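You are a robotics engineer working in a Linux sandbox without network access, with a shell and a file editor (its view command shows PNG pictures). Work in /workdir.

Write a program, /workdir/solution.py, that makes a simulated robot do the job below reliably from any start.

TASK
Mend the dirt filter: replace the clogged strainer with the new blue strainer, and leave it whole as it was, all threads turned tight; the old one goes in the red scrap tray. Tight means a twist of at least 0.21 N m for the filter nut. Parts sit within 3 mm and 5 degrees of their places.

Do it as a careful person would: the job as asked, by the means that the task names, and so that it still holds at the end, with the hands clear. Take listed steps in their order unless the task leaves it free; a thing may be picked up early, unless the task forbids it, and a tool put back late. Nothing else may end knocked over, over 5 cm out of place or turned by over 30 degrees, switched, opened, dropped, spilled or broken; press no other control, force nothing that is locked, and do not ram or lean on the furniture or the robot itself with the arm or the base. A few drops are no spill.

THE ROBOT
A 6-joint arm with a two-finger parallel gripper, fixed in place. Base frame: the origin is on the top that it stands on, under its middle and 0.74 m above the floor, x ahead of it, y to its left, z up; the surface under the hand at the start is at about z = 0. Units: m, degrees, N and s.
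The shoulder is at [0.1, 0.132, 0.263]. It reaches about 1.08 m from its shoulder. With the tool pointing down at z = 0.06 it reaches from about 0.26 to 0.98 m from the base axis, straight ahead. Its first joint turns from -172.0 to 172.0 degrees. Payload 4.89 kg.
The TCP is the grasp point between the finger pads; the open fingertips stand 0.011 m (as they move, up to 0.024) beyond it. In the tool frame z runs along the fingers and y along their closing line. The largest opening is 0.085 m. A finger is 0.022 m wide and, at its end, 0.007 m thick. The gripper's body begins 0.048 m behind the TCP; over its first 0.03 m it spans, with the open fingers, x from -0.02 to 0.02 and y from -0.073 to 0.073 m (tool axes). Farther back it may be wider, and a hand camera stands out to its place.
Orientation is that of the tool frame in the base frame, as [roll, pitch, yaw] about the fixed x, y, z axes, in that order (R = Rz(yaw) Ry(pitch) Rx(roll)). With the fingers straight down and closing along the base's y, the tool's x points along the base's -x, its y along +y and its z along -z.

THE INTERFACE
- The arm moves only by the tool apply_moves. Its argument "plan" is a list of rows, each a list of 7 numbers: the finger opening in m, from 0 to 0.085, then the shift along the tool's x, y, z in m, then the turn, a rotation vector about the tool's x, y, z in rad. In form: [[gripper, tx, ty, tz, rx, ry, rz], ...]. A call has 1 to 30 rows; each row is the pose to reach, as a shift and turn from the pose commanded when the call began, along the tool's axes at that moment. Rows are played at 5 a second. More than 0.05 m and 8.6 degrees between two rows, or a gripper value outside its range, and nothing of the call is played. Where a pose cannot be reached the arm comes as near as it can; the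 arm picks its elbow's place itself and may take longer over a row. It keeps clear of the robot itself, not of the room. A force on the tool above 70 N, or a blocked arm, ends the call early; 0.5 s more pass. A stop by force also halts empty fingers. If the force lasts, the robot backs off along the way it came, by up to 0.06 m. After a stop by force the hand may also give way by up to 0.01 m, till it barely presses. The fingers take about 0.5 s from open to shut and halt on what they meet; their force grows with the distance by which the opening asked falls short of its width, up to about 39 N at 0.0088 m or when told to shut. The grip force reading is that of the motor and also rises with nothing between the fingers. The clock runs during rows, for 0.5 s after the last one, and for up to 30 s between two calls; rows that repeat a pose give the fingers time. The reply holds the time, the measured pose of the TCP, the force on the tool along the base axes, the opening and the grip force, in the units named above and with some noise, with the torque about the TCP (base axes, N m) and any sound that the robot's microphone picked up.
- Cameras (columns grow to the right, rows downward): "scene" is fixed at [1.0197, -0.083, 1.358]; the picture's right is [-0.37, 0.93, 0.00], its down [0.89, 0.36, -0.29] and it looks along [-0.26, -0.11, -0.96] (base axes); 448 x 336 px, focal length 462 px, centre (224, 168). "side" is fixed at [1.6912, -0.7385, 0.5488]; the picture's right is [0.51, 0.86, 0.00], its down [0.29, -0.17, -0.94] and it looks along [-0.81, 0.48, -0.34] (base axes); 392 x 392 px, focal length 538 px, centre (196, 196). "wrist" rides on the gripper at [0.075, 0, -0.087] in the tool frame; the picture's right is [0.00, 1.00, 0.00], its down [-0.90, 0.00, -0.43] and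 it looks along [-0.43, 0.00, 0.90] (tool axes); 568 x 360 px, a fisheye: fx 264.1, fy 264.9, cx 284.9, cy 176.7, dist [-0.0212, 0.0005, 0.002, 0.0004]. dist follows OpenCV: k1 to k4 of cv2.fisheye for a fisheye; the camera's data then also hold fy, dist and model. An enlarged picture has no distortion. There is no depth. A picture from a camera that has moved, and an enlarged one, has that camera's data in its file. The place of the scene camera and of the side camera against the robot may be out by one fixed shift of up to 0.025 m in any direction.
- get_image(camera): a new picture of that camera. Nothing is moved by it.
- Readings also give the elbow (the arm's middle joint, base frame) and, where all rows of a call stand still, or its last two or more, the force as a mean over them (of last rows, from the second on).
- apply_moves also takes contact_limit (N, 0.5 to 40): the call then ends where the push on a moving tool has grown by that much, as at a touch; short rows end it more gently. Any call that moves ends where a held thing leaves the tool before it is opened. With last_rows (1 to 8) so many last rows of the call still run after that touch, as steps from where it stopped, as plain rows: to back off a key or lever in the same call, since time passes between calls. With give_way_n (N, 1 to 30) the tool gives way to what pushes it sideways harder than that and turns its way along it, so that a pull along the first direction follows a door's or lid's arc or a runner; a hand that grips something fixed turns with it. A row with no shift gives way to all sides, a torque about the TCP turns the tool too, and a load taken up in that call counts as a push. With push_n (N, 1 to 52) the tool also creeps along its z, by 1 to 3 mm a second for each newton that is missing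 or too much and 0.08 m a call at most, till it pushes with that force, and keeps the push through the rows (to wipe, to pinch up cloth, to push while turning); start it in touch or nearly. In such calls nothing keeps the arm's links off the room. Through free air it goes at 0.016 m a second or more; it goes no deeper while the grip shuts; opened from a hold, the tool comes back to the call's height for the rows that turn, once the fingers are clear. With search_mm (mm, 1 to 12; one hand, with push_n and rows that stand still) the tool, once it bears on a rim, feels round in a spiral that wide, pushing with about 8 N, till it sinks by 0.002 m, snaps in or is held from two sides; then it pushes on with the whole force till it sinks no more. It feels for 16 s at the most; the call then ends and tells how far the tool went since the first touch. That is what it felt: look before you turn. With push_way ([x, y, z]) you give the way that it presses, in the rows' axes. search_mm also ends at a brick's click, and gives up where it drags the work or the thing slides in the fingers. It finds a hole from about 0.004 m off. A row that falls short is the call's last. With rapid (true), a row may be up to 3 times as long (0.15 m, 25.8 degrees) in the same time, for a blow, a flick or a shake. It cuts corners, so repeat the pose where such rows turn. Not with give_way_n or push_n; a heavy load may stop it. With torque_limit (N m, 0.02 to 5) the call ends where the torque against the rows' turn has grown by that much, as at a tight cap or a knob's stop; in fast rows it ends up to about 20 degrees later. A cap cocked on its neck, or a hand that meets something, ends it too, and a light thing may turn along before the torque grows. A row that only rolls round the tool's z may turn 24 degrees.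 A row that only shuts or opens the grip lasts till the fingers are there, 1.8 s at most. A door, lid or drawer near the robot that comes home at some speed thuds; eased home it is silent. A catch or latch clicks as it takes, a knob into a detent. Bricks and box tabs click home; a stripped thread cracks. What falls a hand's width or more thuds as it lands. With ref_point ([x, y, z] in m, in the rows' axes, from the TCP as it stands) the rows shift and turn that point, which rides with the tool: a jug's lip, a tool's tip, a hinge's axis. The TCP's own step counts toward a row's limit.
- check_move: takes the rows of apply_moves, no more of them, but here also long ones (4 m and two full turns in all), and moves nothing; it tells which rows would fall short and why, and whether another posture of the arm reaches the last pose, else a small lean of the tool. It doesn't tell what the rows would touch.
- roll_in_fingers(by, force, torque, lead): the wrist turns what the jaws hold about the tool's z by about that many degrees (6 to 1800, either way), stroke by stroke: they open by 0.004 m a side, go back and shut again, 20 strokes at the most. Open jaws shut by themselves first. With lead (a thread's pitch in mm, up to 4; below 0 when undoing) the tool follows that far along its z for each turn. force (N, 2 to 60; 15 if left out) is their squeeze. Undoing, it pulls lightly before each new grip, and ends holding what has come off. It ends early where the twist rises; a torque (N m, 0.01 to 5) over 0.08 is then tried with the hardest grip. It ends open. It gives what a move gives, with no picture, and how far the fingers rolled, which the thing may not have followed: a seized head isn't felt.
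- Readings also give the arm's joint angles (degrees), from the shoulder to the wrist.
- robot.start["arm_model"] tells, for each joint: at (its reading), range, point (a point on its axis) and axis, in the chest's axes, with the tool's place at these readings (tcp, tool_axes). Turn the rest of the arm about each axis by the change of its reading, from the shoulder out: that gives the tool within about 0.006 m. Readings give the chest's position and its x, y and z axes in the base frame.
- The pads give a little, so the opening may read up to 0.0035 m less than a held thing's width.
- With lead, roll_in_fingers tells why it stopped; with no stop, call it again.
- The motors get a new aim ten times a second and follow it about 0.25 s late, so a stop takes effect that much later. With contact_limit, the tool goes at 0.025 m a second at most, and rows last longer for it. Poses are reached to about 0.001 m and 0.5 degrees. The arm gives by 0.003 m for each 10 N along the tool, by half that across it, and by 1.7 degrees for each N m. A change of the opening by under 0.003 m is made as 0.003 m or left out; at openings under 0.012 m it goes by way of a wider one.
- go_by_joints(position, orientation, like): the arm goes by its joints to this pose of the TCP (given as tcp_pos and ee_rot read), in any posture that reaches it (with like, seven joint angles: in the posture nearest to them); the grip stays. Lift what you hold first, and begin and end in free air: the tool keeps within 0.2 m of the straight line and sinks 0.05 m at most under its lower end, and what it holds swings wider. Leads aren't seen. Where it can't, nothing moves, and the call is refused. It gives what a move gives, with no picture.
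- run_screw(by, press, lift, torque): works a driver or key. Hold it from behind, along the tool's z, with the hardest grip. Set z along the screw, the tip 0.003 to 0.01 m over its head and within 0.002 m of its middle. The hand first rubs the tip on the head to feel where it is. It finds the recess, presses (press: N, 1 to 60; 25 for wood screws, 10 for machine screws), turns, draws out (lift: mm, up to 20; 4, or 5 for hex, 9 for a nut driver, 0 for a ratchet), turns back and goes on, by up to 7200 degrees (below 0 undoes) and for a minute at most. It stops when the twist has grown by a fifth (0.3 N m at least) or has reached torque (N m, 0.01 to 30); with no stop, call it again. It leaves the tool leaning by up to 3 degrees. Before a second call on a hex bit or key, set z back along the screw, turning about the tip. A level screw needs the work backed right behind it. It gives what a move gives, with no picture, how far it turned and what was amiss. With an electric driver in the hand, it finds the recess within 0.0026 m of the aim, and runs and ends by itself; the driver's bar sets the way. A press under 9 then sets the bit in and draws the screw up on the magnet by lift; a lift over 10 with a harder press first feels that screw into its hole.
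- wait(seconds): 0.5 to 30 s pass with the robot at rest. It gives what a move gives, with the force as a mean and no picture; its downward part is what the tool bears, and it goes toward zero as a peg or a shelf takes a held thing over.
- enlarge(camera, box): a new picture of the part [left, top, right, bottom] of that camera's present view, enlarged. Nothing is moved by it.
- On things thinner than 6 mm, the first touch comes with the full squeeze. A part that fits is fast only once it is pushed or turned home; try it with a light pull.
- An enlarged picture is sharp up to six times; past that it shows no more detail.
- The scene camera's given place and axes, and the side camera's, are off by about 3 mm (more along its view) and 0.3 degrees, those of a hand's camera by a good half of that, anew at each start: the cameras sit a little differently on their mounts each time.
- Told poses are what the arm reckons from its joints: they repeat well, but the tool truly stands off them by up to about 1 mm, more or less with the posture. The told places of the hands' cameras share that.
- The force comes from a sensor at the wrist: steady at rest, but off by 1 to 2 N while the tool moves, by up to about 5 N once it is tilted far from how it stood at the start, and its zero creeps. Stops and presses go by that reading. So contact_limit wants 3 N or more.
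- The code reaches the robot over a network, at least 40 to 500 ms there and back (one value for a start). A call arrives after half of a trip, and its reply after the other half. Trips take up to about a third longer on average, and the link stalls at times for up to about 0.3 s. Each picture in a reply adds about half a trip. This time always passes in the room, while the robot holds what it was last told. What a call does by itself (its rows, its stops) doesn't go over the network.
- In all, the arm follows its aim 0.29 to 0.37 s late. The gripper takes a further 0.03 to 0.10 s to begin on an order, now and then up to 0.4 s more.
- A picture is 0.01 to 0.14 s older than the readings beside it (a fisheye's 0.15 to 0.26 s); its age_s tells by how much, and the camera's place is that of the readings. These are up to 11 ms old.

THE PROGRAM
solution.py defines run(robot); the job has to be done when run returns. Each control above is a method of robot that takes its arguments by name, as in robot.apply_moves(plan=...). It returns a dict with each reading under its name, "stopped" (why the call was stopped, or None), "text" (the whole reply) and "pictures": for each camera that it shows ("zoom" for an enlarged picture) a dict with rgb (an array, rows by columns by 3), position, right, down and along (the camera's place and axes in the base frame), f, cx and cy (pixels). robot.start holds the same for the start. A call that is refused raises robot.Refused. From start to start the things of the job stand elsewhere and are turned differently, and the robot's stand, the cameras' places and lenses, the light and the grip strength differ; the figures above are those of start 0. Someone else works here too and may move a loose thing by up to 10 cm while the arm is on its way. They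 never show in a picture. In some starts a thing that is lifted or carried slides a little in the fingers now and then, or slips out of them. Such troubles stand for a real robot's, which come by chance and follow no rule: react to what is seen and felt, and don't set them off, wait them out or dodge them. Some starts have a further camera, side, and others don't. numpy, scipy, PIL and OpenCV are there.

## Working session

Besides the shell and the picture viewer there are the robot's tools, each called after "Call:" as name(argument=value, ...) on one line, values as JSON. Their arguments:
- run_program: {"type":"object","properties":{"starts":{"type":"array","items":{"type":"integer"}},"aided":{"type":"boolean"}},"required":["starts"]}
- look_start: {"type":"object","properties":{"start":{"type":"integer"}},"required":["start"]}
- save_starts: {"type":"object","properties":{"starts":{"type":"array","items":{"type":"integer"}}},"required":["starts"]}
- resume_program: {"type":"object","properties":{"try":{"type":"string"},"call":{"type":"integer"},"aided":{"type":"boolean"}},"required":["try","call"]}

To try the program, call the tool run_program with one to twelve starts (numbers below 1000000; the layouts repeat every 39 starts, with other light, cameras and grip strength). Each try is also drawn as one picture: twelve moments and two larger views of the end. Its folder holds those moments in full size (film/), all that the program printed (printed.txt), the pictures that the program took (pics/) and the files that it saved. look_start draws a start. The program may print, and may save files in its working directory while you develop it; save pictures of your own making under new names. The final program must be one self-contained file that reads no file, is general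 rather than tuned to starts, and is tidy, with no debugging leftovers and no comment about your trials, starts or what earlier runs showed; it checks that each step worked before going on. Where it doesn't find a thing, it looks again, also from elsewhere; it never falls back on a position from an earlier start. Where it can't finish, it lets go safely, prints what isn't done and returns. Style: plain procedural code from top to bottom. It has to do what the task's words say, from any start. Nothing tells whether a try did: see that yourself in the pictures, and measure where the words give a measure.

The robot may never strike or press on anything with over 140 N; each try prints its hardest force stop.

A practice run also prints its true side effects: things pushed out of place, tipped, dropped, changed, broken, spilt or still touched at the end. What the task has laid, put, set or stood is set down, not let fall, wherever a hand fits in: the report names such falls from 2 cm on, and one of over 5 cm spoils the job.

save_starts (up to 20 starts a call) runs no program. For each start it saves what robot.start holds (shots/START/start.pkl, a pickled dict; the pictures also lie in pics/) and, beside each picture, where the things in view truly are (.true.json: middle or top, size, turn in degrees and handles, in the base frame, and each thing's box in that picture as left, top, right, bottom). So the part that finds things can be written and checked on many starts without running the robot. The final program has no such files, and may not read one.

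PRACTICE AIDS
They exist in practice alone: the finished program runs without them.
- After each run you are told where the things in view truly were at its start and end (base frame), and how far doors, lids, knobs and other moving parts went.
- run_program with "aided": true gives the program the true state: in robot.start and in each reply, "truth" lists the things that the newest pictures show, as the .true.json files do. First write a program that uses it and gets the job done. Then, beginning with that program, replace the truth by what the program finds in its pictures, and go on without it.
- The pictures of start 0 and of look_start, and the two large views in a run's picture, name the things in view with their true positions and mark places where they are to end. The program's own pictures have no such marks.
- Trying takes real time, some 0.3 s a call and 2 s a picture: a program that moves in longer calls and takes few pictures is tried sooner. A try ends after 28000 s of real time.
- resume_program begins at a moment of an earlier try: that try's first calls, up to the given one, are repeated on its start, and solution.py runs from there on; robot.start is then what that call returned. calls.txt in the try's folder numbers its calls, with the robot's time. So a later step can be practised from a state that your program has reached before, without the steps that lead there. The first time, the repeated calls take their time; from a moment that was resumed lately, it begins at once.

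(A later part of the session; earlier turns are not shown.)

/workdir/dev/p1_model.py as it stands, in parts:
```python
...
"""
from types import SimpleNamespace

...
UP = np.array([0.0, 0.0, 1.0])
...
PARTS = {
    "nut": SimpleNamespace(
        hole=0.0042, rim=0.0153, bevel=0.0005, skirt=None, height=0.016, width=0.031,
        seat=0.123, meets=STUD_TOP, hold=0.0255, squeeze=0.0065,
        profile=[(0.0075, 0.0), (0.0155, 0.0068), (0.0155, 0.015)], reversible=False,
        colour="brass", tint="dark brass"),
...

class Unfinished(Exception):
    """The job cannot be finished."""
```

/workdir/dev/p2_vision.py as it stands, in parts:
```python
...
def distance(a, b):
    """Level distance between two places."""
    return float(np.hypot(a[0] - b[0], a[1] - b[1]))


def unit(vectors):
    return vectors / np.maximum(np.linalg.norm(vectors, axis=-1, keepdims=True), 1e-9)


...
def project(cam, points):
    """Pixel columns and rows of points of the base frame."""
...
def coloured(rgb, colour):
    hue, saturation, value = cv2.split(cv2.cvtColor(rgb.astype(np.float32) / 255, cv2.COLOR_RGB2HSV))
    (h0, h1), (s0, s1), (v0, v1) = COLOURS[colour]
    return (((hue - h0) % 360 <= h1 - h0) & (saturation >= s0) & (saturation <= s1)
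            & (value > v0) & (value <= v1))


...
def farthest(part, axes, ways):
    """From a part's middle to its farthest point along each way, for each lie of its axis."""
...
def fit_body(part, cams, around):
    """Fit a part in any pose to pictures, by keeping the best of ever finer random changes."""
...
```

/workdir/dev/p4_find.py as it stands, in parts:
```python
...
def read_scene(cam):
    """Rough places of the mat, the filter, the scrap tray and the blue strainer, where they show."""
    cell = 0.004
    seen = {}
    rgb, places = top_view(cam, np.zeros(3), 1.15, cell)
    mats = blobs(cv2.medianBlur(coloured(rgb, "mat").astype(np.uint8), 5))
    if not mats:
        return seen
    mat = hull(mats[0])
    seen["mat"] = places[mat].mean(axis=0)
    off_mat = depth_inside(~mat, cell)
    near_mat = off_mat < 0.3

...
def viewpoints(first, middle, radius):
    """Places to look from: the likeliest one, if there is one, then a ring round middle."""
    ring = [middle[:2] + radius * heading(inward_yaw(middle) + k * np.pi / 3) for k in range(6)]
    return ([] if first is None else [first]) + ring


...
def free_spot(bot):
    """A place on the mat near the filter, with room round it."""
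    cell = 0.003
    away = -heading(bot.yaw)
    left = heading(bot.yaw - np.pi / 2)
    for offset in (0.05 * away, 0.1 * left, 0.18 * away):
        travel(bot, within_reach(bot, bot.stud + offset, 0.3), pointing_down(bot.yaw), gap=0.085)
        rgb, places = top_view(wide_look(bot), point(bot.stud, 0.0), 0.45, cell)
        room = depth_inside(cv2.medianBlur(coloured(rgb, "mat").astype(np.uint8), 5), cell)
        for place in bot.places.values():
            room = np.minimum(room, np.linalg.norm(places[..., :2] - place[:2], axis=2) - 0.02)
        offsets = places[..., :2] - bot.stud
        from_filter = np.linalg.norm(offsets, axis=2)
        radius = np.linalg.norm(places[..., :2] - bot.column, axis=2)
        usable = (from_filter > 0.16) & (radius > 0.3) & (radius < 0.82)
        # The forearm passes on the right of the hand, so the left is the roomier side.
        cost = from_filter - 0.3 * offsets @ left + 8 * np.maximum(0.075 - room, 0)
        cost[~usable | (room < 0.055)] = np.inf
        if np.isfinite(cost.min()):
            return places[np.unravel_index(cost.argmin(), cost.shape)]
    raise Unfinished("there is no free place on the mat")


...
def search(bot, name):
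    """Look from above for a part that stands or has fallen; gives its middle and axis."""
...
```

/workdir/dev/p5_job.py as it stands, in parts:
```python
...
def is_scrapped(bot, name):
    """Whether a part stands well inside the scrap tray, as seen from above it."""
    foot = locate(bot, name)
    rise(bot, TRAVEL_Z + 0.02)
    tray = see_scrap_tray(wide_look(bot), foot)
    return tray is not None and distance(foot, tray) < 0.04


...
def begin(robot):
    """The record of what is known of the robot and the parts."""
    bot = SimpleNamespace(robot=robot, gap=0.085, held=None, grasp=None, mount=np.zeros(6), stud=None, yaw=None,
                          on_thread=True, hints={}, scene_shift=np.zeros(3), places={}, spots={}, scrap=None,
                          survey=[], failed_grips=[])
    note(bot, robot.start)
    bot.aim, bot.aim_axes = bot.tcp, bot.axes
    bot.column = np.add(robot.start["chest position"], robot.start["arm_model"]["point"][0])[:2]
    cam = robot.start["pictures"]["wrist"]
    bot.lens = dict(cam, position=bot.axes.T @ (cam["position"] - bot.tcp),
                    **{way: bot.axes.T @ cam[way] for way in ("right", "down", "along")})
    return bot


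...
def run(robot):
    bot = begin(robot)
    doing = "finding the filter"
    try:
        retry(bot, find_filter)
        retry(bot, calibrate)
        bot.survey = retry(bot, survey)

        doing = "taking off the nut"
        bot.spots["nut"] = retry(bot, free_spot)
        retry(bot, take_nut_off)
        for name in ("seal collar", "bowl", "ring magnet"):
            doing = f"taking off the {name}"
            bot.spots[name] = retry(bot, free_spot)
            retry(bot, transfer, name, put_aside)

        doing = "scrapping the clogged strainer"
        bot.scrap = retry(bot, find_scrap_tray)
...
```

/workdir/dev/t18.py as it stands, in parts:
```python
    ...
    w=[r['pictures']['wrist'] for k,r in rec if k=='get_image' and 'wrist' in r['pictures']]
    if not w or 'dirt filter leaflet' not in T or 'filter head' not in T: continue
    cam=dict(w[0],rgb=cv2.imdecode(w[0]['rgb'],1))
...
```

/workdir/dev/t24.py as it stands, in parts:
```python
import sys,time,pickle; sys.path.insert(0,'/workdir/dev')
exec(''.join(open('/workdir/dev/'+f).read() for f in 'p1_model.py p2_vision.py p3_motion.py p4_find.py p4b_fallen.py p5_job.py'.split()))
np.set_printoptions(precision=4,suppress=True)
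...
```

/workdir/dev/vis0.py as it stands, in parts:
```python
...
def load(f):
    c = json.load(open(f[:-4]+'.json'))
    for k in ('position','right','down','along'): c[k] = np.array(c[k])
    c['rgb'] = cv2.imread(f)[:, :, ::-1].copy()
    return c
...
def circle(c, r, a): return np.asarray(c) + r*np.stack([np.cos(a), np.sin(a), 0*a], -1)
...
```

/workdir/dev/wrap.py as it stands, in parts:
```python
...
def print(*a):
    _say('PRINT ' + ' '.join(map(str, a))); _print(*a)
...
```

```bash
cd /workdir && cat > dev/t25.py <<'EOF'
import sys,time,pickle; sys.path.insert(0,'/workdir/dev')
exec(''.join(open('/workdir/dev/'+f).read() for f in 'p1_model.py p2_vision.py'.split()))
cv2.setNumThreads(1)
if len(sys.argv)>2: exec(open(sys.argv[2]).read())
np.set_printoptions(precision=3,suppress=True)
NM={'nut':'filter nut','bowl':'filter bowl'}
res=[]
for i,e in enumerate(pickle.load(open('/tmp/bodies.pkl','rb'))):
    part=PARTS[e['name']]
    t=e.get('truth') or e['alltruth'].get(NM.get(e['name'],e['name']))
    pos=t is not None and distance(t['centre'],e['around'])<0.025
    around=e['around'].copy()
    if 'truth' in e: around[2]=part.width/2 if t['centre'][2]<0.04 else t['centre'][2]
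    t0=time.time()
    b1=fit_body(part,e['cams'][:1],around); b=fit_body(part,e['cams'],around) if len(e['cams'])>1 else b1
    err=np.linalg.norm(b.middle-t['centre'])*1000 if t else -1
    res.append(dict(i=i,run=e['run'],name=e['name'],pos=pos,n=len(e['cams']),q1=b1.quality,q=b.quality,err=err,tilt=np.degrees(np.arccos(b.axis[2])),ttilt=t and t.get('tilt'),low=b.middle[2]+farthest(part,b.axis,-UP)[2],middle=b.middle,axis=b.axis,dt=time.time()-t0))
pickle.dump(res,open(f'/tmp/res_{sys.argv[1]}.pkl','wb'))
EOF
cat > dev/v1.py <<'EOF'
def outline_match(part, cam, middles, axes, band):
    sight = middles.mean(axis=0) - cam["position"]
    picture = np.dstack([np.log(cam["rgb"].astype(np.float32) + 20), coloured(cam["rgb"], part.tint) | (cam["rgb"].max(axis=2) < 70) * (part.tint == "black")])
    picture = cv2.GaussianBlur(picture, (0, 0), 0.4 * band * cam["f"] / np.linalg.norm(sight))
    ways = Rotation.from_rotvec(np.outer(np.arange(36) * np.pi / 18, unit(sight))).apply(
        unit(np.cross(sight, [1, 0, 0])))
    outline = middles[:, None] + farthest(part, axes[:, None], ways)
    inside, outside = (cv2.remap(picture, *np.float32(project(cam, outline + side * ways)), cv2.INTER_LINEAR,
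                                 borderMode=cv2.BORDER_REPLICATE) for side in (-band, band))
    return (inside[..., 3] * np.tanh(np.linalg.norm((inside - outside)[..., :3], axis=2) / 0.4)).mean(axis=1)
EOF
cat > dev/v2.py <<'EOF'
def outline_match(part, cam, middles, axes, band):
    sight = middles.mean(axis=0) - cam["position"]
    picture = np.dstack([np.log(cam["rgb"].astype(np.float32) + 20), coloured(cam["rgb"], part.tint)])
    picture = cv2.GaussianBlur(picture, (0, 0), 0.4 * band * cam["f"] / np.linalg.norm(sight))
    ways = Rotation.from_rotvec(np.outer(np.arange(36) * np.pi / 18, unit(sight))).apply(
        unit(np.cross(sight, [1, 0, 0])))
    outline = farthest(part, axes[:, None], ways)
    core, inside, outside = (cv2.remap(picture, *np.float32(project(cam, middles[:, None] + points)), cv2.INTER_LINEAR,
                                 borderMode=cv2.BORDER_REPLICATE) for points in (0.9 * outline - band * ways, outline - band * ways, outline + band * ways))
    return (core[..., 3] * np.tanh(np.linalg.norm((inside - outside)[..., :3], axis=2) / 0.4)).mean(axis=1)
EOF
export OMP_NUM_THREADS=1 OPENBLAS_NUM_THREADS=1
(time python3 dev/t25.py base) 2>&1 | grep real & (python3 dev/t25.py v2 dev/v2.py); wait
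cat > dev/t25show.py <<'EOF'
import pickle,sys
R=[pickle.load(open(f'/tmp/res_{k}.pkl','rb')) for k in sys.argv[1:]]
for rs in sorted(zip(*R),key=lambda rs:(not rs[0]['pos'],rs[0]['name'])):
    r=rs[0]
    print(f"{r['i']:3d} {r['run'][-11:]:11s} {r['name'][:6]:6s} {'+' if r['pos'] else '-'}{r['n']} {r['ttilt'] if r['pos'] else '':>3}",' | '.join(f"{x['q1']:.2f} {x['q']:.2f} e{x['err']:3.0f} t{x['tilt']:3.0f} l{x['low']*1000:3.0f}" for x in rs))
EOF
python3 dev/t25show.py base v2
```

```text
real	6m3.219s
  6 014_42      blue s +3  90 0.84 0.56 e  1 t 91 l -2 | 0.83 0.68 e  1 t 91 l -0
 11 014_43      blue s +3  90 0.90 0.78 e  2 t 91 l -2 | 0.90 0.77 e  2 t 91 l -1
 15 014_46      blue s +3  90 0.79 0.75 e  1 t 88 l -1 | 0.76 0.75 e  1 t 89 l -1
 25 014_53      blue s +3   0 0.88 0.87 e  1 t179 l -1 | 0.92 0.85 e  1 t  0 l -1
 31 014_54      blue s +3  90 0.86 0.68 e  2 t 90 l -1 | 0.86 0.76 e  1 t 92 l -2
 35 014_55      blue s +3  90 0.81 0.68 e  1 t 87 l -2 | 0.84 0.75 e  1 t 90 l -0
 39 014_56      blue s +3  90 0.86 0.83 e  2 t 91 l -2 | 0.85 0.82 e  1 t 90 l -1
 45 014_57      blue s +3   0 0.89 0.86 e  1 t179 l -1 | 0.92 0.70 e 17 t 94 l-13
 46 016_start41 blue s +3   0 0.88 0.68 e  2 t179 l  3 | 0.91 0.61 e  7 t162 l  0
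 76 019_start83 blue s +3   0 0.83 0.64 e  2 t  2 l  2 | 0.90 0.65 e  2 t  3 l  2
  2 014_40      bowl   +3 180 0.86 0.62 e  4 t 11 l -5 | 0.92 0.62 e 10 t169 l-11
  5 014_42      bowl   +3  22 0.85 0.60 e  5 t159 l 56 | 0.95 0.65 e  2 t 21 l 58
  8 014_43      bowl   +3  90 0.68 0.49 e  5 t 88 l -2 | 0.89 0.86 e  2 t 89 l -2
 14 014_46      bowl   +3  14 0.85 0.62 e  2 t 17 l 64 | 0.96 0.72 e  1 t 15 l 63
 19 014_51      bowl   +3  90 0.88 0.84 e  2 t 90 l -1 | 0.94 0.89 e  2 t 91 l -1
 24 014_53      bowl   +3  54 0.85 0.67 e  4 t127 l 82 | 0.93 0.69 e  0 t 52 l 81
 28 014_54      bowl   +3  12 0.77 0.56 e 10 t166 l -6 | 0.84 0.67 e  1 t 14 l -1
 33 014_55      bowl   +3  88 0.96 0.82 e  1 t 88 l -2 | 0.96 0.86 e  1 t 89 l -3
 42 014_57      bowl   +3  90 0.92 0.77 e  1 t 91 l -2 | 0.93 0.78 e  2 t 90 l -2
 80 022_start87 bowl   +3  90 0.64 0.39 e  3 t 89 l  0 | 0.89 0.80 e  3 t 92 l -1
 89 022_start87 bowl   +3  90 0.67 0.39 e 19 t 83 l -8 | 0.91 0.81 e  3 t 93 l -1
 10 014_43      clogge +3 180 0.83 0.72 e  1 t179 l -2 | 0.78 0.64 e  1 t178 l -2
 21 014_51      clogge +3  94 0.90 0.65 e  3 t 94 l -2 | 0.93 0.80 e  3 t 94 l -2
 30 014_54      clogge +3  90 0.03 0.01 e 62 t108 l 25 | 0.02 0.01 e 51 t102 l  8
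 38 014_56      clogge +3   0 0.90 0.84 e  1 t  1 l 51 | 0.91 0.85 e  1 t  1 l 51
 44 014_57      clogge +3   0 0.82 0.75 e  1 t179 l -1 | 0.79 0.72 e  1 t179 l -0
 53 016_start51 clogge +3  90 0.91 0.78 e 10 t 91 l -8 | 0.93 0.90 e  9 t 90 l -7
 54 016_start51 clogge +3   0 0.83 0.85 e  9 t180 l -6 | 0.84 0.82 e  9 t179 l -6
 75 019_start83 clogge +3 180 0.85 0.83 e  1 t  1 l -0 | 0.86 0.76 e  1 t  0 l -1
 98 022_start94 clogge +3  90 0.90 0.68 e  2 t 88 l -2 | 0.93 0.91 e  2 t 92 l -1
  0 014_40      nut    +3 180 0.95 0.88 e  5 t 24 l -7 | 0.95 0.85 e  5 t 55 l -9
  3 014_42      nut    +3   0 1.00 0.91 e  8 t156 l 13 | 1.00 0.90 e  3 t 50 l  8
  7 014_43      nut    +3 157 0.99 0.91 e  5 t 19 l -2 | 0.99 0.95 e  4 t 17 l -1
 12 014_46      nut    +3  72 0.92 0.91 e  0 t 71 l -0 | 0.94 0.92 e  1 t 70 l  1
 16 014_49      nut    +3  90 0.94 0.90 e  2 t 91 l  1 | 0.94 0.91 e  2 t 89 l  1
 17 014_51      nut    +3   0 1.00 0.91 e  2 t 16 l -1 | 1.00 0.95 e  7 t158 l  2
 22 014_53      nut    +3   0 1.00 0.86 e  3 t 17 l  0 | 1.00 0.96 e  3 t 26 l  0
 26 014_54      nut    +3  90 0.87 0.85 e  1 t 95 l -2 | 0.90 0.89 e  1 t100 l -2
 32 014_55      nut    +3  90 0.92 0.88 e  1 t 88 l -1 | 0.92 0.89 e  1 t 89 l -1
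 36 014_56      nut    +3   0 0.96 0.93 e  2 t 17 l -1 | 0.97 0.93 e  7 t164 l  3
 40 014_57      nut    +3   0 1.00 0.85 e  2 t 25 l -0 | 1.00 0.90 e  2 t 31 l -1
 47 016_start45 nut    +3 180 1.00 0.89 e  3 t154 l -3 | 1.00 0.94 e  2 t157 l -3
 49 016_start51 nut    +3   0 1.00 0.87 e  7 t161 l -3 | 1.00 0.73 e 12 t 31 l-13
 50 016_start51 nut    +3 180 0.99 0.83 e 10 t154 l-11 | 0.99 0.72 e 22 t122 l-29
 51 016_start51 nut    +3 180 0.99 0.77 e 25 t 72 l-31 | 0.99 0.73 e 14 t173 l-13
 52 016_start51 nut    +3 180 0.99 0.87 e  8 t161 l -9 | 0.98 0.71 e 18 t  7 l-18
 56 016_start7  nut    +3   0 0.99 0.86 e  7 t155 l  1 | 0.99 0.74 e  4 t160 l -1
 57 019_start15 nut    +3 180 1.00 0.91 e  3 t159 l -5 | 1.00 0.78 e  6 t 83 l-14
 58 019_start15 nut    +3 180 0.92 0.87 e  8 t 21 l-10 | 0.87 0.66 e  7 t 92 l-13
 62 019_start15 nut    +3  90 0.93 0.91 e  5 t 85 l -4 | 0.94 0.93 e  5 t 87 l -4
 65 019_start51 nut    +3  90 0.92 0.85 e  9 t 97 l -7 | 0.94 0.87 e  9 t 97 l -8
 77 019_start97 nut    +3   0 1.00 0.73 e  8 t 68 l -6 | 1.00 0.72 e  6 t 40 l -5
  9 014_43      ring m +3 180 0.97 0.81 e  1 t171 l -3 | 0.97 0.94 e  1 t  3 l -1
 20 014_51      ring m +3   0 0.97 0.92 e  1 t175 l -1 | 0.97 0.96 e  1 t  3 l -1
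 29 014_54      ring m +3 180 0.97 0.94 e  2 t  2 l  8 | 0.97 0.96 e  2 t  2 l  8
 34 014_55      ring m +3   0 0.92 0.81 e  1 t174 l -2 | 0.93 0.89 e  1 t177 l -1
 43 014_57      ring m +3 180 0.98 0.84 e  1 t173 l -3 | 0.98 0.94 e  1 t  8 l -3
 67 019_start82 ring m +3   0 0.98 0.94 e  3 t175 l  1 | 0.98 0.97 e  3 t  5 l  1
 79 022_start85 ring m +3   0 0.99 0.91 e  3 t  4 l  2 | 0.99 0.96 e  3 t  4 l  2
 99 022_start94 ring m +3  22 0.97 0.97 e  3 t 21 l -2 | 0.98 0.98 e  3 t 21 l -2
  1 014_40      seal c +3 180 0.94 0.88 e  2 t  3 l -1 | 0.94 0.89 e  2 t175 l -2
  4 014_42      seal c +3   0 0.93 0.87 e  1 t176 l -1 | 0.93 0.88 e  1 t  6 l -1
 13 014_46      seal c +3 180 0.96 0.89 e  1 t178 l114 | 0.97 0.91 e  1 t  7 l113
 18 014_51      seal c +3 180 0.93 0.86 e  2 t  4 l -1 | 0.93 0.88 e  3 t178 l -1
 23 014_53      seal c +3   0 0.87 0.87 e  1 t178 l -0 | 0.88 0.88 e  1 t  4 l -1
 27 014_54      seal c +3  90 0.89 0.83 e  2 t 90 l -2 | 0.90 0.88 e  2 t 90 l -2
 37 014_56      seal c +3   0 0.93 0.88 e  1 t176 l -1 | 0.93 0.89 e  0 t172 l -1
 41 014_57      seal c +3   0 0.94 0.89 e  1 t177 l -0 | 0.95 0.90 e  1 t178 l -0
 48 016_start47 seal c +3   0 0.93 0.88 e  9 t  1 l -7 | 0.93 0.89 e  9 t  4 l -7
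 66 019_start51 seal c +3   0 0.92 0.88 e 10 t  6 l -8 | 0.92 0.88 e 11 t175 l -8
 81 022_start87 bowl   -2     0.56 0.41 e  4 t 90 l -1 | 0.86 0.80 e  4 t 90 l -2
 82 022_start87 bowl   -1     0.48 0.48 e 49 t 96 l-12 | 0.50 0.50 e 42 t 91 l-16
 83 022_start87 bowl   -3     0.72 0.41 e  3 t 89 l -0 | 0.91 0.80 e  4 t 91 l -2
 84 022_start87 bowl   -3     0.70 0.44 e178 t 91 l 33 | 0.72 0.44 e178 t 76 l 20
 85 022_start87 bowl   -1     0.49 0.49 e359 t 91 l 23 | 0.51 0.51 e360 t 94 l 36
 86 022_start87 bowl   -2     0.62 0.45 e222 t 72 l-26 | 0.72 0.50 e200 t 88 l-20
 87 022_start87 bowl   -3     0.62 0.42 e183 t102 l-18 | 0.59 0.41 e178 t 77 l-19
 88 022_start87 bowl   -1     0.25 0.25 e131 t 83 l 19 | 0.25 0.25 e192 t 84 l-11
 90 022_start87 bowl   -1     0.59 0.59 e 52 t 81 l-57 | 0.83 0.83 e  4 t 92 l -3
 91 022_start87 bowl   -3     0.70 0.40 e 12 t 84 l-13 | 0.90 0.78 e  3 t 91 l -1
 92 022_start87 bowl   -2     0.48 0.43 e 41 t 91 l -5 | 0.50 0.46 e 39 t 87 l  1
 93 022_start87 bowl   -3     0.72 0.41 e181 t100 l 29 | 0.73 0.44 e180 t 77 l 22
 94 022_start87 bowl   -1     0.48 0.48 e360 t 91 l 23 | 0.50 0.50 e361 t 92 l 31
 95 022_start87 bowl   -3     0.59 0.36 e222 t 83 l-21 | 0.62 0.41 e179 t107 l 19
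 96 022_start87 bowl   -1     0.25 0.25 e134 t 87 l -9 | 0.25 0.25 e170 t 86 l  7
 97 022_start87 bowl   -3     0.63 0.43 e183 t100 l-19 | 0.60 0.43 e160 t 81 l-19
 68 019_start83 clogge -1     0.53 0.53 e240 t 93 l-30 | 0.69 0.69 e236 t 90 l  7
 69 019_start83 clogge -3     0.56 0.44 e242 t 85 l  8 | 0.50 0.39 e252 t 91 l 12
 70 019_start83 clogge -3     0.64 0.56 e -1 t103 l 10 | 0.69 0.47 e -1 t143 l 26
 71 019_start83 clogge -3     0.53 0.45 e236 t 72 l 10 | 0.69 0.50 e236 t 90 l  8
 72 019_start83 clogge -1     0.54 0.54 e238 t 89 l-30 | 0.67 0.67 e235 t 90 l  5
 73 019_start83 clogge -2     0.56 0.43 e253 t 88 l 11 | 0.51 0.43 e252 t 95 l 10
 74 019_start83 clogge -1     0.41 0.41 e -1 t112 l-22 | 0.43 0.43 e -1 t111 l-30
 59 019_start15 nut    -3     0.97 0.80 e -1 t 27 l -9 | 0.98 0.69 e -1 t101 l-16
 60 019_start15 nut    -3     0.90 0.73 e -1 t139 l-10 | 0.67 0.60 e -1 t103 l-17
 61 019_start15 nut    -3     0.97 0.80 e -1 t144 l -9 | 0.97 0.70 e -1 t 64 l-19
 63 019_start51 nut    -3     1.00 0.88 e -1 t 27 l-13 | 1.00 0.73 e -1 t164 l-16
 64 019_start51 nut    -3     1.00 0.87 e -1 t153 l-11 | 1.00 0.73 e -1 t  6 l-19
 55 016_start7  ring m -3     0.98 0.81 e 64 t  8 l -4 | 0.98 0.95 e 65 t  6 l -4
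 78 022_start85 ring m -3     0.92 0.59 e345 t 87 l -3 | 0.95 0.67 e344 t 92 l 21
```

```bash
cd /workdir && sed 's/return (core\[..., 3\] \*/return (np.maximum(core, inside)[..., 3] */' dev/v2.py > dev/v3.py && grep -c maximum dev/v3.py
sed 's/0.9 \* outline - band \* ways/outline - (band + 0.06 * part.height) * ways/' dev/v3.py > dev/v4.py; grep -c "0.06 " dev/v4.py
export OMP_NUM_THREADS=1 OPENBLAS_NUM_THREADS=1
(python3 dev/t25.py v3 dev/v3.py) & (python3 dev/t25.py v4 dev/v4.py); wait
python3 dev/t25show.py v3 v4
```

```text
1
1
  6 014_42      blue s +3  90 0.84 0.70 e  1 t 90 l -2 | 0.84 0.70 e  1 t 90 l -1
 11 014_43      blue s +3  90 0.90 0.78 e  2 t 90 l -1 | 0.91 0.78 e  2 t 89 l -2
 15 014_46      blue s +3  90 0.84 0.76 e  1 t 91 l -1 | 0.84 0.75 e  1 t 92 l -1
 25 014_53      blue s +3   0 0.89 0.87 e  1 t180 l -0 | 0.88 0.87 e  0 t180 l -1
 31 014_54      blue s +3  90 0.86 0.77 e  1 t 88 l -2 | 0.86 0.76 e  1 t 89 l -2
 35 014_55      blue s +3  90 0.84 0.76 e  1 t 89 l -1 | 0.84 0.76 e  1 t 89 l -1
 39 014_56      blue s +3  90 0.87 0.83 e  1 t 90 l -1 | 0.87 0.83 e  2 t 90 l -2
 45 014_57      blue s +3   0 0.92 0.85 e  1 t  1 l -2 | 0.92 0.87 e  1 t179 l -0
 46 016_start41 blue s +3   0 0.90 0.72 e  2 t  1 l  3 | 0.91 0.64 e  3 t  0 l  1
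 76 019_start83 blue s +3   0 0.90 0.67 e  2 t  3 l  2 | 0.90 0.65 e  2 t176 l  2
  2 014_40      bowl   +3 180 0.92 0.66 e  6 t177 l -7 | 0.93 0.67 e  8 t171 l -9
  5 014_42      bowl   +3  22 0.94 0.67 e  5 t157 l 56 | 0.91 0.68 e  3 t 19 l 59
  8 014_43      bowl   +3  90 0.89 0.86 e  2 t 90 l -1 | 0.90 0.84 e  2 t 90 l -1
 14 014_46      bowl   +3  14 0.94 0.76 e  6 t164 l 60 | 0.89 0.76 e  1 t 15 l 64
 19 014_51      bowl   +3  90 0.94 0.90 e  2 t 90 l -1 | 0.93 0.88 e  2 t 89 l -1
 24 014_53      bowl   +3  54 0.94 0.79 e  1 t 52 l 82 | 0.97 0.78 e  1 t 53 l 81
 28 014_54      bowl   +3  12 0.78 0.61 e  5 t 14 l -1 | 0.87 0.73 e  1 t 12 l -0
 33 014_55      bowl   +3  88 0.96 0.87 e  1 t 89 l -3 | 0.96 0.86 e  1 t 89 l -2
 42 014_57      bowl   +3  90 0.93 0.79 e  1 t 90 l -1 | 0.92 0.78 e  1 t 90 l -2
 80 022_start87 bowl   +3  90 0.90 0.80 e  3 t 94 l -1 | 0.91 0.85 e  3 t 91 l -0
 89 022_start87 bowl   +3  90 0.89 0.81 e  3 t 92 l -1 | 0.90 0.85 e  3 t 92 l -1
 10 014_43      clogge +3 180 0.84 0.79 e  1 t179 l -1 | 0.85 0.81 e  1 t  1 l -1
 21 014_51      clogge +3  94 0.93 0.80 e  3 t 95 l -2 | 0.91 0.80 e  3 t 86 l -1
 30 014_54      clogge +3  90 0.04 0.01 e 64 t101 l 31 | 0.03 0.01 e 68 t 96 l  4
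 38 014_56      clogge +3   0 0.92 0.87 e  1 t180 l 51 | 0.92 0.86 e  1 t  2 l 50
 44 014_57      clogge +3   0 0.85 0.82 e  1 t179 l -1 | 0.86 0.83 e  1 t  0 l -0
 53 016_start51 clogge +3  90 0.93 0.90 e  9 t 90 l -7 | 0.93 0.90 e  9 t 90 l -6
 54 016_start51 clogge +3   0 0.85 0.87 e  9 t  0 l -6 | 0.84 0.87 e  9 t  0 l -7
 75 019_start83 clogge +3 180 0.86 0.86 e  1 t179 l -0 | 0.87 0.86 e  1 t  1 l -1
 98 022_start94 clogge +3  90 0.93 0.91 e  2 t 91 l -1 | 0.93 0.91 e  2 t 91 l -1
  0 014_40      nut    +3 180 0.96 0.88 e  1 t146 l -6 | 0.95 0.88 e  2 t145 l -6
  3 014_42      nut    +3   0 1.00 0.93 e  9 t155 l 14 | 1.00 0.93 e  3 t 24 l 10
  7 014_43      nut    +3 157 0.99 0.95 e  4 t 18 l -1 | 0.99 0.95 e  3 t163 l  3
 12 014_46      nut    +3  72 0.94 0.92 e  0 t 71 l  0 | 0.93 0.92 e  0 t 71 l  0
 16 014_49      nut    +3  90 0.95 0.91 e  2 t 89 l  1 | 0.94 0.91 e  2 t 89 l  1
 17 014_51      nut    +3   0 1.00 0.94 e  8 t156 l  3 | 1.00 0.94 e  2 t 22 l -1
 22 014_53      nut    +3   0 1.00 0.96 e  3 t 26 l  0 | 1.00 0.96 e  8 t154 l  3
 26 014_54      nut    +3  90 0.91 0.89 e  1 t101 l -1 | 0.90 0.89 e  1 t 99 l -1
 32 014_55      nut    +3  90 0.92 0.89 e  1 t 88 l -1 | 0.92 0.89 e  0 t 89 l -1
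 36 014_56      nut    +3   0 0.96 0.93 e  1 t 17 l -1 | 0.97 0.93 e  1 t 17 l -1
 40 014_57      nut    +3   0 1.00 0.91 e  3 t 18 l  1 | 1.00 0.91 e  8 t159 l  3
 47 016_start45 nut    +3 180 1.00 0.94 e  3 t154 l -3 | 1.00 0.94 e  2 t158 l -2
 49 016_start51 nut    +3   0 1.00 0.89 e  7 t154 l -3 | 1.00 0.89 e  8 t 25 l -6
 50 016_start51 nut    +3 180 0.99 0.77 e 18 t 42 l-19 | 0.99 0.82 e 13 t 26 l-14
 51 016_start51 nut    +3 180 0.99 0.88 e  8 t161 l -9 | 0.99 0.84 e 13 t 19 l-13
 52 016_start51 nut    +3 180 0.98 0.81 e 15 t 26 l-15 | 0.99 0.84 e 14 t 21 l-14
 56 016_start7  nut    +3   0 0.99 0.88 e  2 t 25 l -1 | 0.99 0.89 e  7 t156 l  1
 57 019_start15 nut    +3 180 1.00 0.92 e  7 t 22 l -9 | 1.00 0.92 e  3 t157 l -6
 58 019_start15 nut    +3 180 0.95 0.81 e  9 t 77 l-15 | 0.93 0.80 e  8 t 78 l-15
 62 019_start15 nut    +3  90 0.94 0.94 e  5 t 87 l -4 | 0.94 0.93 e  5 t 88 l -4
 65 019_start51 nut    +3  90 0.94 0.87 e  9 t101 l -7 | 0.94 0.87 e  9 t101 l -7
 77 019_start97 nut    +3   0 1.00 0.83 e 11 t162 l  7 | 1.00 0.81 e  6 t 22 l  3
  9 014_43      ring m +3 180 0.97 0.94 e  1 t  3 l -0 | 0.97 0.92 e  1 t  6 l -1
 20 014_51      ring m +3   0 0.97 0.96 e  2 t  3 l -1 | 0.97 0.96 e  1 t  3 l -1
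 29 014_54      ring m +3 180 0.97 0.96 e  2 t  3 l  8 | 0.97 0.96 e  2 t  1 l  8
 34 014_55      ring m +3   0 0.93 0.89 e  1 t  3 l -1 | 0.93 0.88 e  1 t176 l -2
 43 014_57      ring m +3 180 0.99 0.94 e  1 t171 l -2 | 0.98 0.92 e  1 t  6 l -1
 67 019_start82 ring m +3   0 0.98 0.97 e  3 t  4 l  1 | 0.98 0.97 e  3 t175 l  1
 79 022_start85 ring m +3   0 0.99 0.96 e  3 t177 l  2 | 0.99 0.96 e  3 t  3 l  2
 99 022_start94 ring m +3  22 0.98 0.98 e  3 t159 l -2 | 0.98 0.98 e  3 t160 l -2
  1 014_40      seal c +3 180 0.94 0.89 e  2 t  4 l -2 | 0.94 0.89 e  2 t  3 l -2
  4 014_42      seal c +3   0 0.93 0.88 e  1 t174 l -1 | 0.93 0.89 e  1 t179 l -0
 13 014_46      seal c +3 180 0.96 0.91 e  1 t  8 l113 | 0.96 0.91 e  1 t171 l112
 18 014_51      seal c +3 180 0.93 0.88 e  3 t  1 l -1 | 0.93 0.88 e  3 t  2 l -2
 23 014_53      seal c +3   0 0.89 0.87 e  0 t178 l  0 | 0.88 0.88 e  0 t179 l  0
 27 014_54      seal c +3  90 0.90 0.88 e  2 t 89 l -2 | 0.90 0.88 e  2 t 90 l -2
 37 014_56      seal c +3   0 0.93 0.89 e  1 t 10 l -2 | 0.93 0.89 e  0 t  8 l -1
 41 014_57      seal c +3   0 0.95 0.90 e  1 t178 l -1 | 0.94 0.90 e  1 t177 l -1
 48 016_start47 seal c +3   0 0.93 0.89 e  9 t174 l -8 | 0.93 0.89 e  9 t176 l -8
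 66 019_start51 seal c +3   0 0.92 0.88 e 11 t  4 l -8 | 0.92 0.88 e 10 t  5 l -8
 81 022_start87 bowl   -2     0.86 0.81 e  4 t 90 l -2 | 0.85 0.74 e  5 t 84 l -6
 82 022_start87 bowl   -1     0.59 0.59 e 31 t 80 l 22 | 0.54 0.54 e 44 t 78 l-44
 83 022_start87 bowl   -3     0.87 0.80 e  4 t 90 l -2 | 0.91 0.83 e  3 t 92 l -1
 84 022_start87 bowl   -3     0.71 0.48 e178 t 76 l 20 | 0.73 0.49 e181 t 78 l 26
 85 022_start87 bowl   -1     0.50 0.50 e359 t 91 l 24 | 0.48 0.48 e362 t 88 l 25
 86 022_start87 bowl   -2     0.67 0.54 e193 t 77 l-17 | 0.64 0.53 e241 t 99 l-29
 87 022_start87 bowl   -3     0.63 0.47 e183 t103 l-18 | 0.63 0.48 e157 t 98 l-17
 88 022_start87 bowl   -1     0.25 0.25 e204 t 91 l  6 | 0.25 0.25 e192 t 95 l 13
 90 022_start87 bowl   -1     0.82 0.82 e  4 t 92 l -3 | 0.79 0.79 e  4 t 96 l -4
 91 022_start87 bowl   -3     0.87 0.78 e  4 t 87 l -2 | 0.88 0.83 e  4 t 90 l -1
 92 022_start87 bowl   -2     0.50 0.46 e 40 t 86 l  2 | 0.52 0.47 e 42 t 89 l -3
 93 022_start87 bowl   -3     0.76 0.47 e181 t 76 l 27 | 0.75 0.46 e182 t 97 l 33
 94 022_start87 bowl   -1     0.48 0.48 e360 t 91 l 17 | 0.52 0.52 e362 t 88 l 37
 95 022_start87 bowl   -3     0.70 0.48 e178 t 76 l 20 | 0.66 0.44 e177 t 73 l 15
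 96 022_start87 bowl   -1     0.25 0.25 e194 t 93 l 33 | 0.25 0.25 e203 t 97 l  2
 97 022_start87 bowl   -3     0.65 0.46 e160 t 79 l-20 | 0.66 0.45 e184 t106 l-18
 68 019_start83 clogge -1     0.69 0.69 e236 t 86 l  4 | 0.65 0.65 e236 t 86 l  3
 69 019_start83 clogge -3     0.58 0.46 e267 t 92 l 12 | 0.56 0.43 e242 t 87 l  7
 70 019_start83 clogge -3     0.85 0.64 e -1 t 95 l 31 | 0.85 0.63 e -1 t 96 l 13
 71 019_start83 clogge -3     0.69 0.55 e237 t 86 l 36 | 0.67 0.51 e237 t107 l  6
 72 019_start83 clogge -1     0.67 0.67 e235 t 89 l  8 | 0.66 0.66 e235 t 91 l  7
 73 019_start83 clogge -2     0.57 0.46 e276 t 91 l  9 | 0.54 0.45 e275 t 87 l 11
 74 019_start83 clogge -1     0.45 0.45 e -1 t 94 l -3 | 0.46 0.46 e -1 t112 l  3
 59 019_start15 nut    -3     0.96 0.83 e -1 t144 l-10 | 0.97 0.81 e -1 t153 l -8
 60 019_start15 nut    -3     0.92 0.85 e -1 t165 l -5 | 0.92 0.76 e -1 t 82 l-13
 61 019_start15 nut    -3     0.97 0.86 e -1 t154 l -6 | 0.97 0.78 e -1 t 94 l-13
 63 019_start51 nut    -3     1.00 0.88 e -1 t161 l-10 | 1.00 0.90 e -1 t 24 l-14
 64 019_start51 nut    -3     1.00 0.89 e -1 t153 l-11 | 1.00 0.89 e -1 t 24 l-14
 55 016_start7  ring m -3     0.98 0.95 e 64 t174 l -3 | 0.98 0.91 e 64 t130 l-12
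 78 022_start85 ring m -3     0.96 0.68 e343 t 89 l 21 | 0.87 0.67 e343 t 92 l 21
```

```bash
cd /workdir && python3 - <<'EOF'
import pickle
rec=pickle.load(open('runs/022_start85/replies.pkl','rb'))
last=None
for n,(k,r) in enumerate(rec):
    if isinstance(r,tuple): continue
    for t in r.get('truth',[]):
        if 'leaflet' in t['name']:
            c=(t.get('centre',t.get('top')),t.get('yaw'),t.get('size'))
            if c!=last: print(n,k,r.get('time'),c,'last seen',lastn if last else None)
            last=c; lastn=n
EOF
```

```text
0 start 0.0 ([0.226, 0.379, 0.133], -128.0, [0.42, 0.193, 0.265]) last seen None
247 apply_moves 419.4 ([0.233, 0.374, 0.133], -129.0, [0.42, 0.193, 0.265]) last seen 246
248 apply_moves 421.2 ([0.241, 0.369, 0.133], -130.0, [0.42, 0.193, 0.265]) last seen 247
250 apply_moves 425.9 ([0.241, 0.368, 0.133], -130.0, [0.42, 0.193, 0.265]) last seen 249
```

```bash
cd /workdir && grep -n "#23[5-9] \|#24[0-9] \|#25[0-2] " runs/022_start85/log.txt | cut -c1-260; python3 - <<'EOF'
import pickle,cv2
rec=pickle.load(open('runs/022_start85/replies.pkl','rb'))
for n in (246,247,248): print(rec[n][1]['joint angles'],rec[n][1]['elbow'])
ims=[cv2.resize(cv2.imdecode(c['rgb'],1)[...,::-1],None,fx=1.6,fy=1.6) for k,c in rec[0][1]['pictures'].items() if k=='scene']
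cv2.imwrite('/tmp/m.png',ims[0])
EOF
ls runs/022_start85/film
```

```text
336:  #236 enlarge {'camera': 'wrist', 'box': [160, 44, 236, 120]} 
340:  #237 check every row is in reach
341:  #238 t=407.4 n=4 p=[0.1676, 0.5349, 0.36] r=[179.9, 0.0, -90.2] j7=-25.4 F=[-0.3, 0.0, 0.2] Tz=-0.01 g=0.0588 ff=0.0 
342:  #239 t=409.9 n=7 p=[0.1678, 0.5351, 0.1048] r=[-180.0, -0.1, -90.2] j7=-25.3 F=[-0.3, 0.0, 0.4] Tz=-0.01 g=0.0588 ff=0.0 
343:  #241 enlarge {'camera': 'wrist', 'box': [235, 108, 335, 208]} 
350:  #242 t=413.8 n=4 p=[0.1676, 0.5351, 0.2097] r=[-179.9, -0.1, -90.2] j7=-25.3 F=[-0.1, 0.2, -0.2] Tz=-0.02 g=0.0588 ff=0.0 
353:  #243 check every row is in reach
354:  #244 t=415.9 n=3 p=[0.1671, 0.5351, 0.1053] r=[180.0, -0.1, -90.2] j7=-25.3 F=[-0.2, -0.3, 0.6] Tz=0.01 g=0.0588 ff=0.2 
355:  #246 enlarge {'camera': 'wrist', 'box': [234, 108, 334, 208]} 
360:  #247 t=419.4 n=2 p=[0.1676, 0.5348, 0.0419] r=[180.0, -0.1, -90.2] j7=-25.3 F=[-0.2, 0.3, 0.8] Tz=-0.01 g=0.0588 ff=0.1 ['the forearm leant on something, up to 5 N']
361:  #248 t=421.2 n=4 p=[0.1678, 0.5353, 0.0267] r=[-179.9, -0.1, -90.2] j7=-25.3 F=[-0.2, 0.0, 0.5] Tz=-0.01 g=0.0588 ff=0.1 ['the forearm leant on something, up to 6 N']
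362:  #249 t=423.6 n=1 p=[0.1677, 0.535, 0.0266] r=[180.0, -0.1, -90.2] j7=-25.3 F=[-0.13, -0.15, 0.75] Tz=-0.01 g=0.0332 ff=20.3 
366:  #250 t=425.9 n=6 p=[0.1673, 0.5346, 0.1707] r=[180.0, -0.1, -90.2] j7=-25.3 F=[-0.2, 0.2, -0.9] Tz=-0.04 g=0.0332 ff=20.2 
367:  #251 t=428.2 n=6 p=[0.0015, 0.5432, 0.1706] r=[180.0, -0.1, -90.2] j7=-7.8 F=[0.2, 0.1, -0.9] Tz=-0.01 g=0.0332 ff=20.1 
00_0s.png
01_24s.png
02_58s.png
03_86s.png
04_118s.png
05_153s.png
06_211s.png
07_261s.png
08_328s.png
09_406s.png
10_560s.png
11_655s.pngTraceback (most recent call last):
  File "<stdin>", line 3, in <module>
KeyError: 'joint angles'
```

View /workdir/runs/022_start85/film.png

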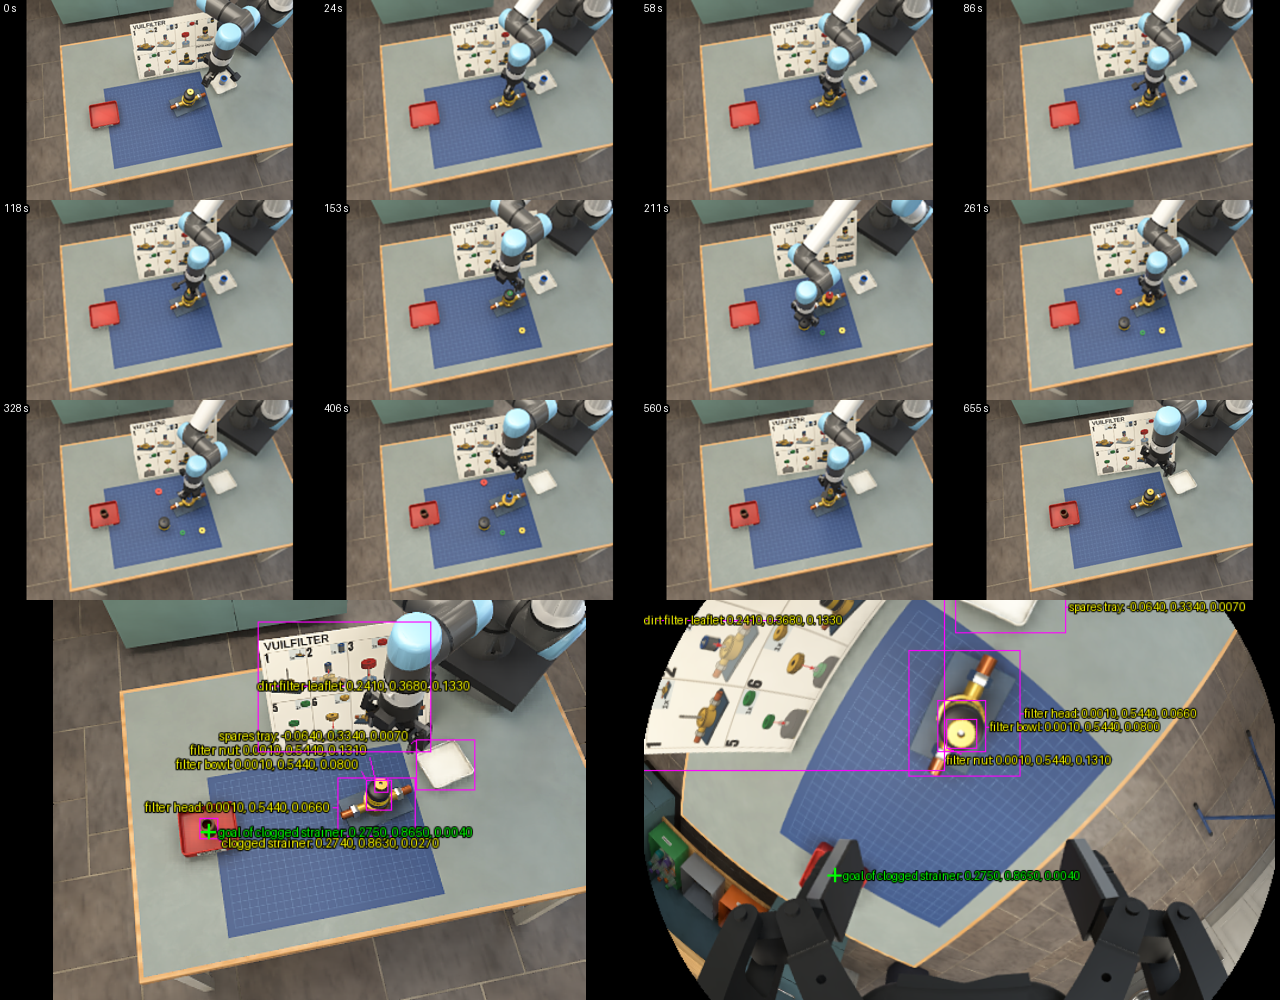

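```bash
cd /workdir && cp -r dev dev_bak3 2>/dev/null; cat > dev/t26.py <<'EOF'
import sys,glob,re,pickle; sys.path.insert(0,'/workdir/dev')
src=''.join(open('/workdir/dev/'+f).read() for f in 'p1_model.py p2_vision.py p3_motion.py p4_find.py p4b_fallen.py p5_job.py'.split())
import numpy as np, cv2, os
if not os.path.exists('/tmp/spots.pkl'):
    D=[]
    for d in sorted(glob.glob('/workdir/runs/016_*')+glob.glob('/workdir/runs/019_*')+glob.glob('/workdir/runs/022_*')):
        log=open(d+'/log.txt').read()
        m=re.search(r'> free_spot.*?#(\d+) get_image',log,re.S)
        if not m: continue
        rec=pickle.load(open(d+'/replies.pkl','rb')); n=int(m.group(1))
        tr={t['name']:t for k,r in rec[:n+1] for t in r.get('truth',[])}
        c=rec[n][1]['pictures']['wrist']; s=rec[0][1]
        D.append(dict(run=d[-11:],cam=dict(c,rgb=cv2.imdecode(c['rgb'],1)),tr=tr,column=np.add(s["chest position"], s["arm_model"]["point"][0])[:2]))
    pickle.dump(D,open('/tmp/spots.pkl','wb'))
D=pickle.load(open('/tmp/spots.pkl','rb'))
def evaluate(src,show=False):
    G={}; exec(src,G); G['travel']=lambda *a,**k:None; allr=[]; tiles=[]
    for e in D:
        G['wide_look']=lambda bot:e['cam']
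        stud=np.array(e['tr']['filter nut']['centre'][:2]); lf=e['tr']['dirt filter leaflet']
        bot=G['SimpleNamespace'](stud=stud,yaw=G['inward_yaw'](stud),column=e['column'],places={'x':np.append(stud,0)})
        a=np.radians(lf['yaw']); R=np.array([[np.cos(a),np.sin(a)],[-np.sin(a),np.cos(a)]]); row=[]
        rgb,_=G['top_view'](e['cam'],np.append(stud,0),0.45,0.004); rgb=np.ascontiguousarray(rgb[...,::-1])
        for k in range(5):
            try: p=G['free_spot'](bot)
            except G['Unfinished']: row.append((np.nan,np.nan)); continue
            bot.places[k]=p
            cv2.circle(rgb,tuple(np.int32((p[:2]-stud)/0.004+112).tolist()),4,(0,255,255) if k<4 else (0,0,255),-1)
            q=np.abs(R@(p[:2]-lf['centre'][:2]))-np.array(lf['size'][:2])/2
            row.append((np.linalg.norm(q.clip(0)),np.linalg.norm(p[:2]-stud)))
        allr.append(row); tiles.append(rgb)
    allr=np.array(allr)
    print('min leaflet dist (4 parts):',np.sort(np.round(np.nanmin(allr[:,:4,0],axis=1),2)),'\n max from filter',np.nanmax(allr[:,:4,1]).round(2),'mean',np.nanmean(allr[:,:4,1]).round(3),'nan',np.isnan(allr[...,0]).sum(axis=0))
    while len(tiles)%8: tiles.append(tiles[0]*0)
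    cv2.imwrite('/tmp/m.png',np.vstack([np.hstack(tiles[i:i+8]) for i in range(8,32,8)]))
evaluate(src)
if '0.3 * offsets @ left' in src:
  for w in (0.6,0.9): evaluate(src.replace('0.3 * offsets @ left',f'{w} * offsets @ left'))
  for w in (0.6,0.9): evaluate(src.replace('0.3 * offsets @ left',f'{w} * offsets @ unit(left + 0.7 * away)'))
EOF
python3 dev/t26.py
```

```text
min leaflet dist (4 parts): [0.09 0.12 0.13 0.14 0.14 0.15 0.15 0.15 0.15 0.17 0.17 0.17 0.18 0.19
 0.19 0.2  0.2  0.21 0.21 0.21 0.21 0.22 0.22 0.23 0.24 0.25 0.25 0.26
 0.27 0.28 0.31 0.31 0.31 0.32 0.32] 
 max from filter 0.25 mean 0.17 nan [0 0 0 0 0]
min leaflet dist (4 parts): [0.13 0.13 0.13 0.14 0.15 0.15 0.16 0.17 0.19 0.21 0.21 0.21 0.21 0.22
 0.22 0.22 0.24 0.24 0.26 0.26 0.26 0.26 0.27 0.27 0.27 0.27 0.28 0.28
 0.28 0.3  0.31 0.33 0.33 0.34 0.34] 
 max from filter 0.26 mean 0.173 nan [0 0 0 0 0]
min leaflet dist (4 parts): [0.19 0.21 0.21 0.23 0.24 0.24 0.24 0.25 0.25 0.25 0.25 0.26 0.26 0.26
 0.26 0.26 0.27 0.28 0.28 0.28 0.29 0.31 0.31 0.31 0.31 0.32 0.33 0.33
 0.34 0.34 0.34 0.35 0.35 0.35 0.39] 
 max from filter 0.31 mean 0.187 nan [0 0 0 0 0]
min leaflet dist (4 parts): [0.13 0.13 0.16 0.18 0.19 0.21 0.21 0.21 0.21 0.22 0.24 0.24 0.25 0.25
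 0.25 0.26 0.27 0.28 0.28 0.3  0.31 0.31 0.32 0.32 0.32 0.32 0.32 0.32
 0.33 0.33 0.33 0.33 0.33 0.34 0.34] 
 max from filter 0.26 mean 0.182 nan [0 0 0 0 0]
min leaflet dist (4 parts): [0.17 0.2  0.2  0.22 0.23 0.25 0.25 0.25 0.25 0.27 0.27 0.27 0.27 0.27
 0.28 0.28 0.28 0.29 0.3  0.31 0.31 0.31 0.31 0.32 0.32 0.32 0.33 0.33
 0.33 0.34 0.34 0.34 0.34 0.35 0.35] 
 max from filter 0.35 mean 0.195 nan [0 0 0 0 0]
```

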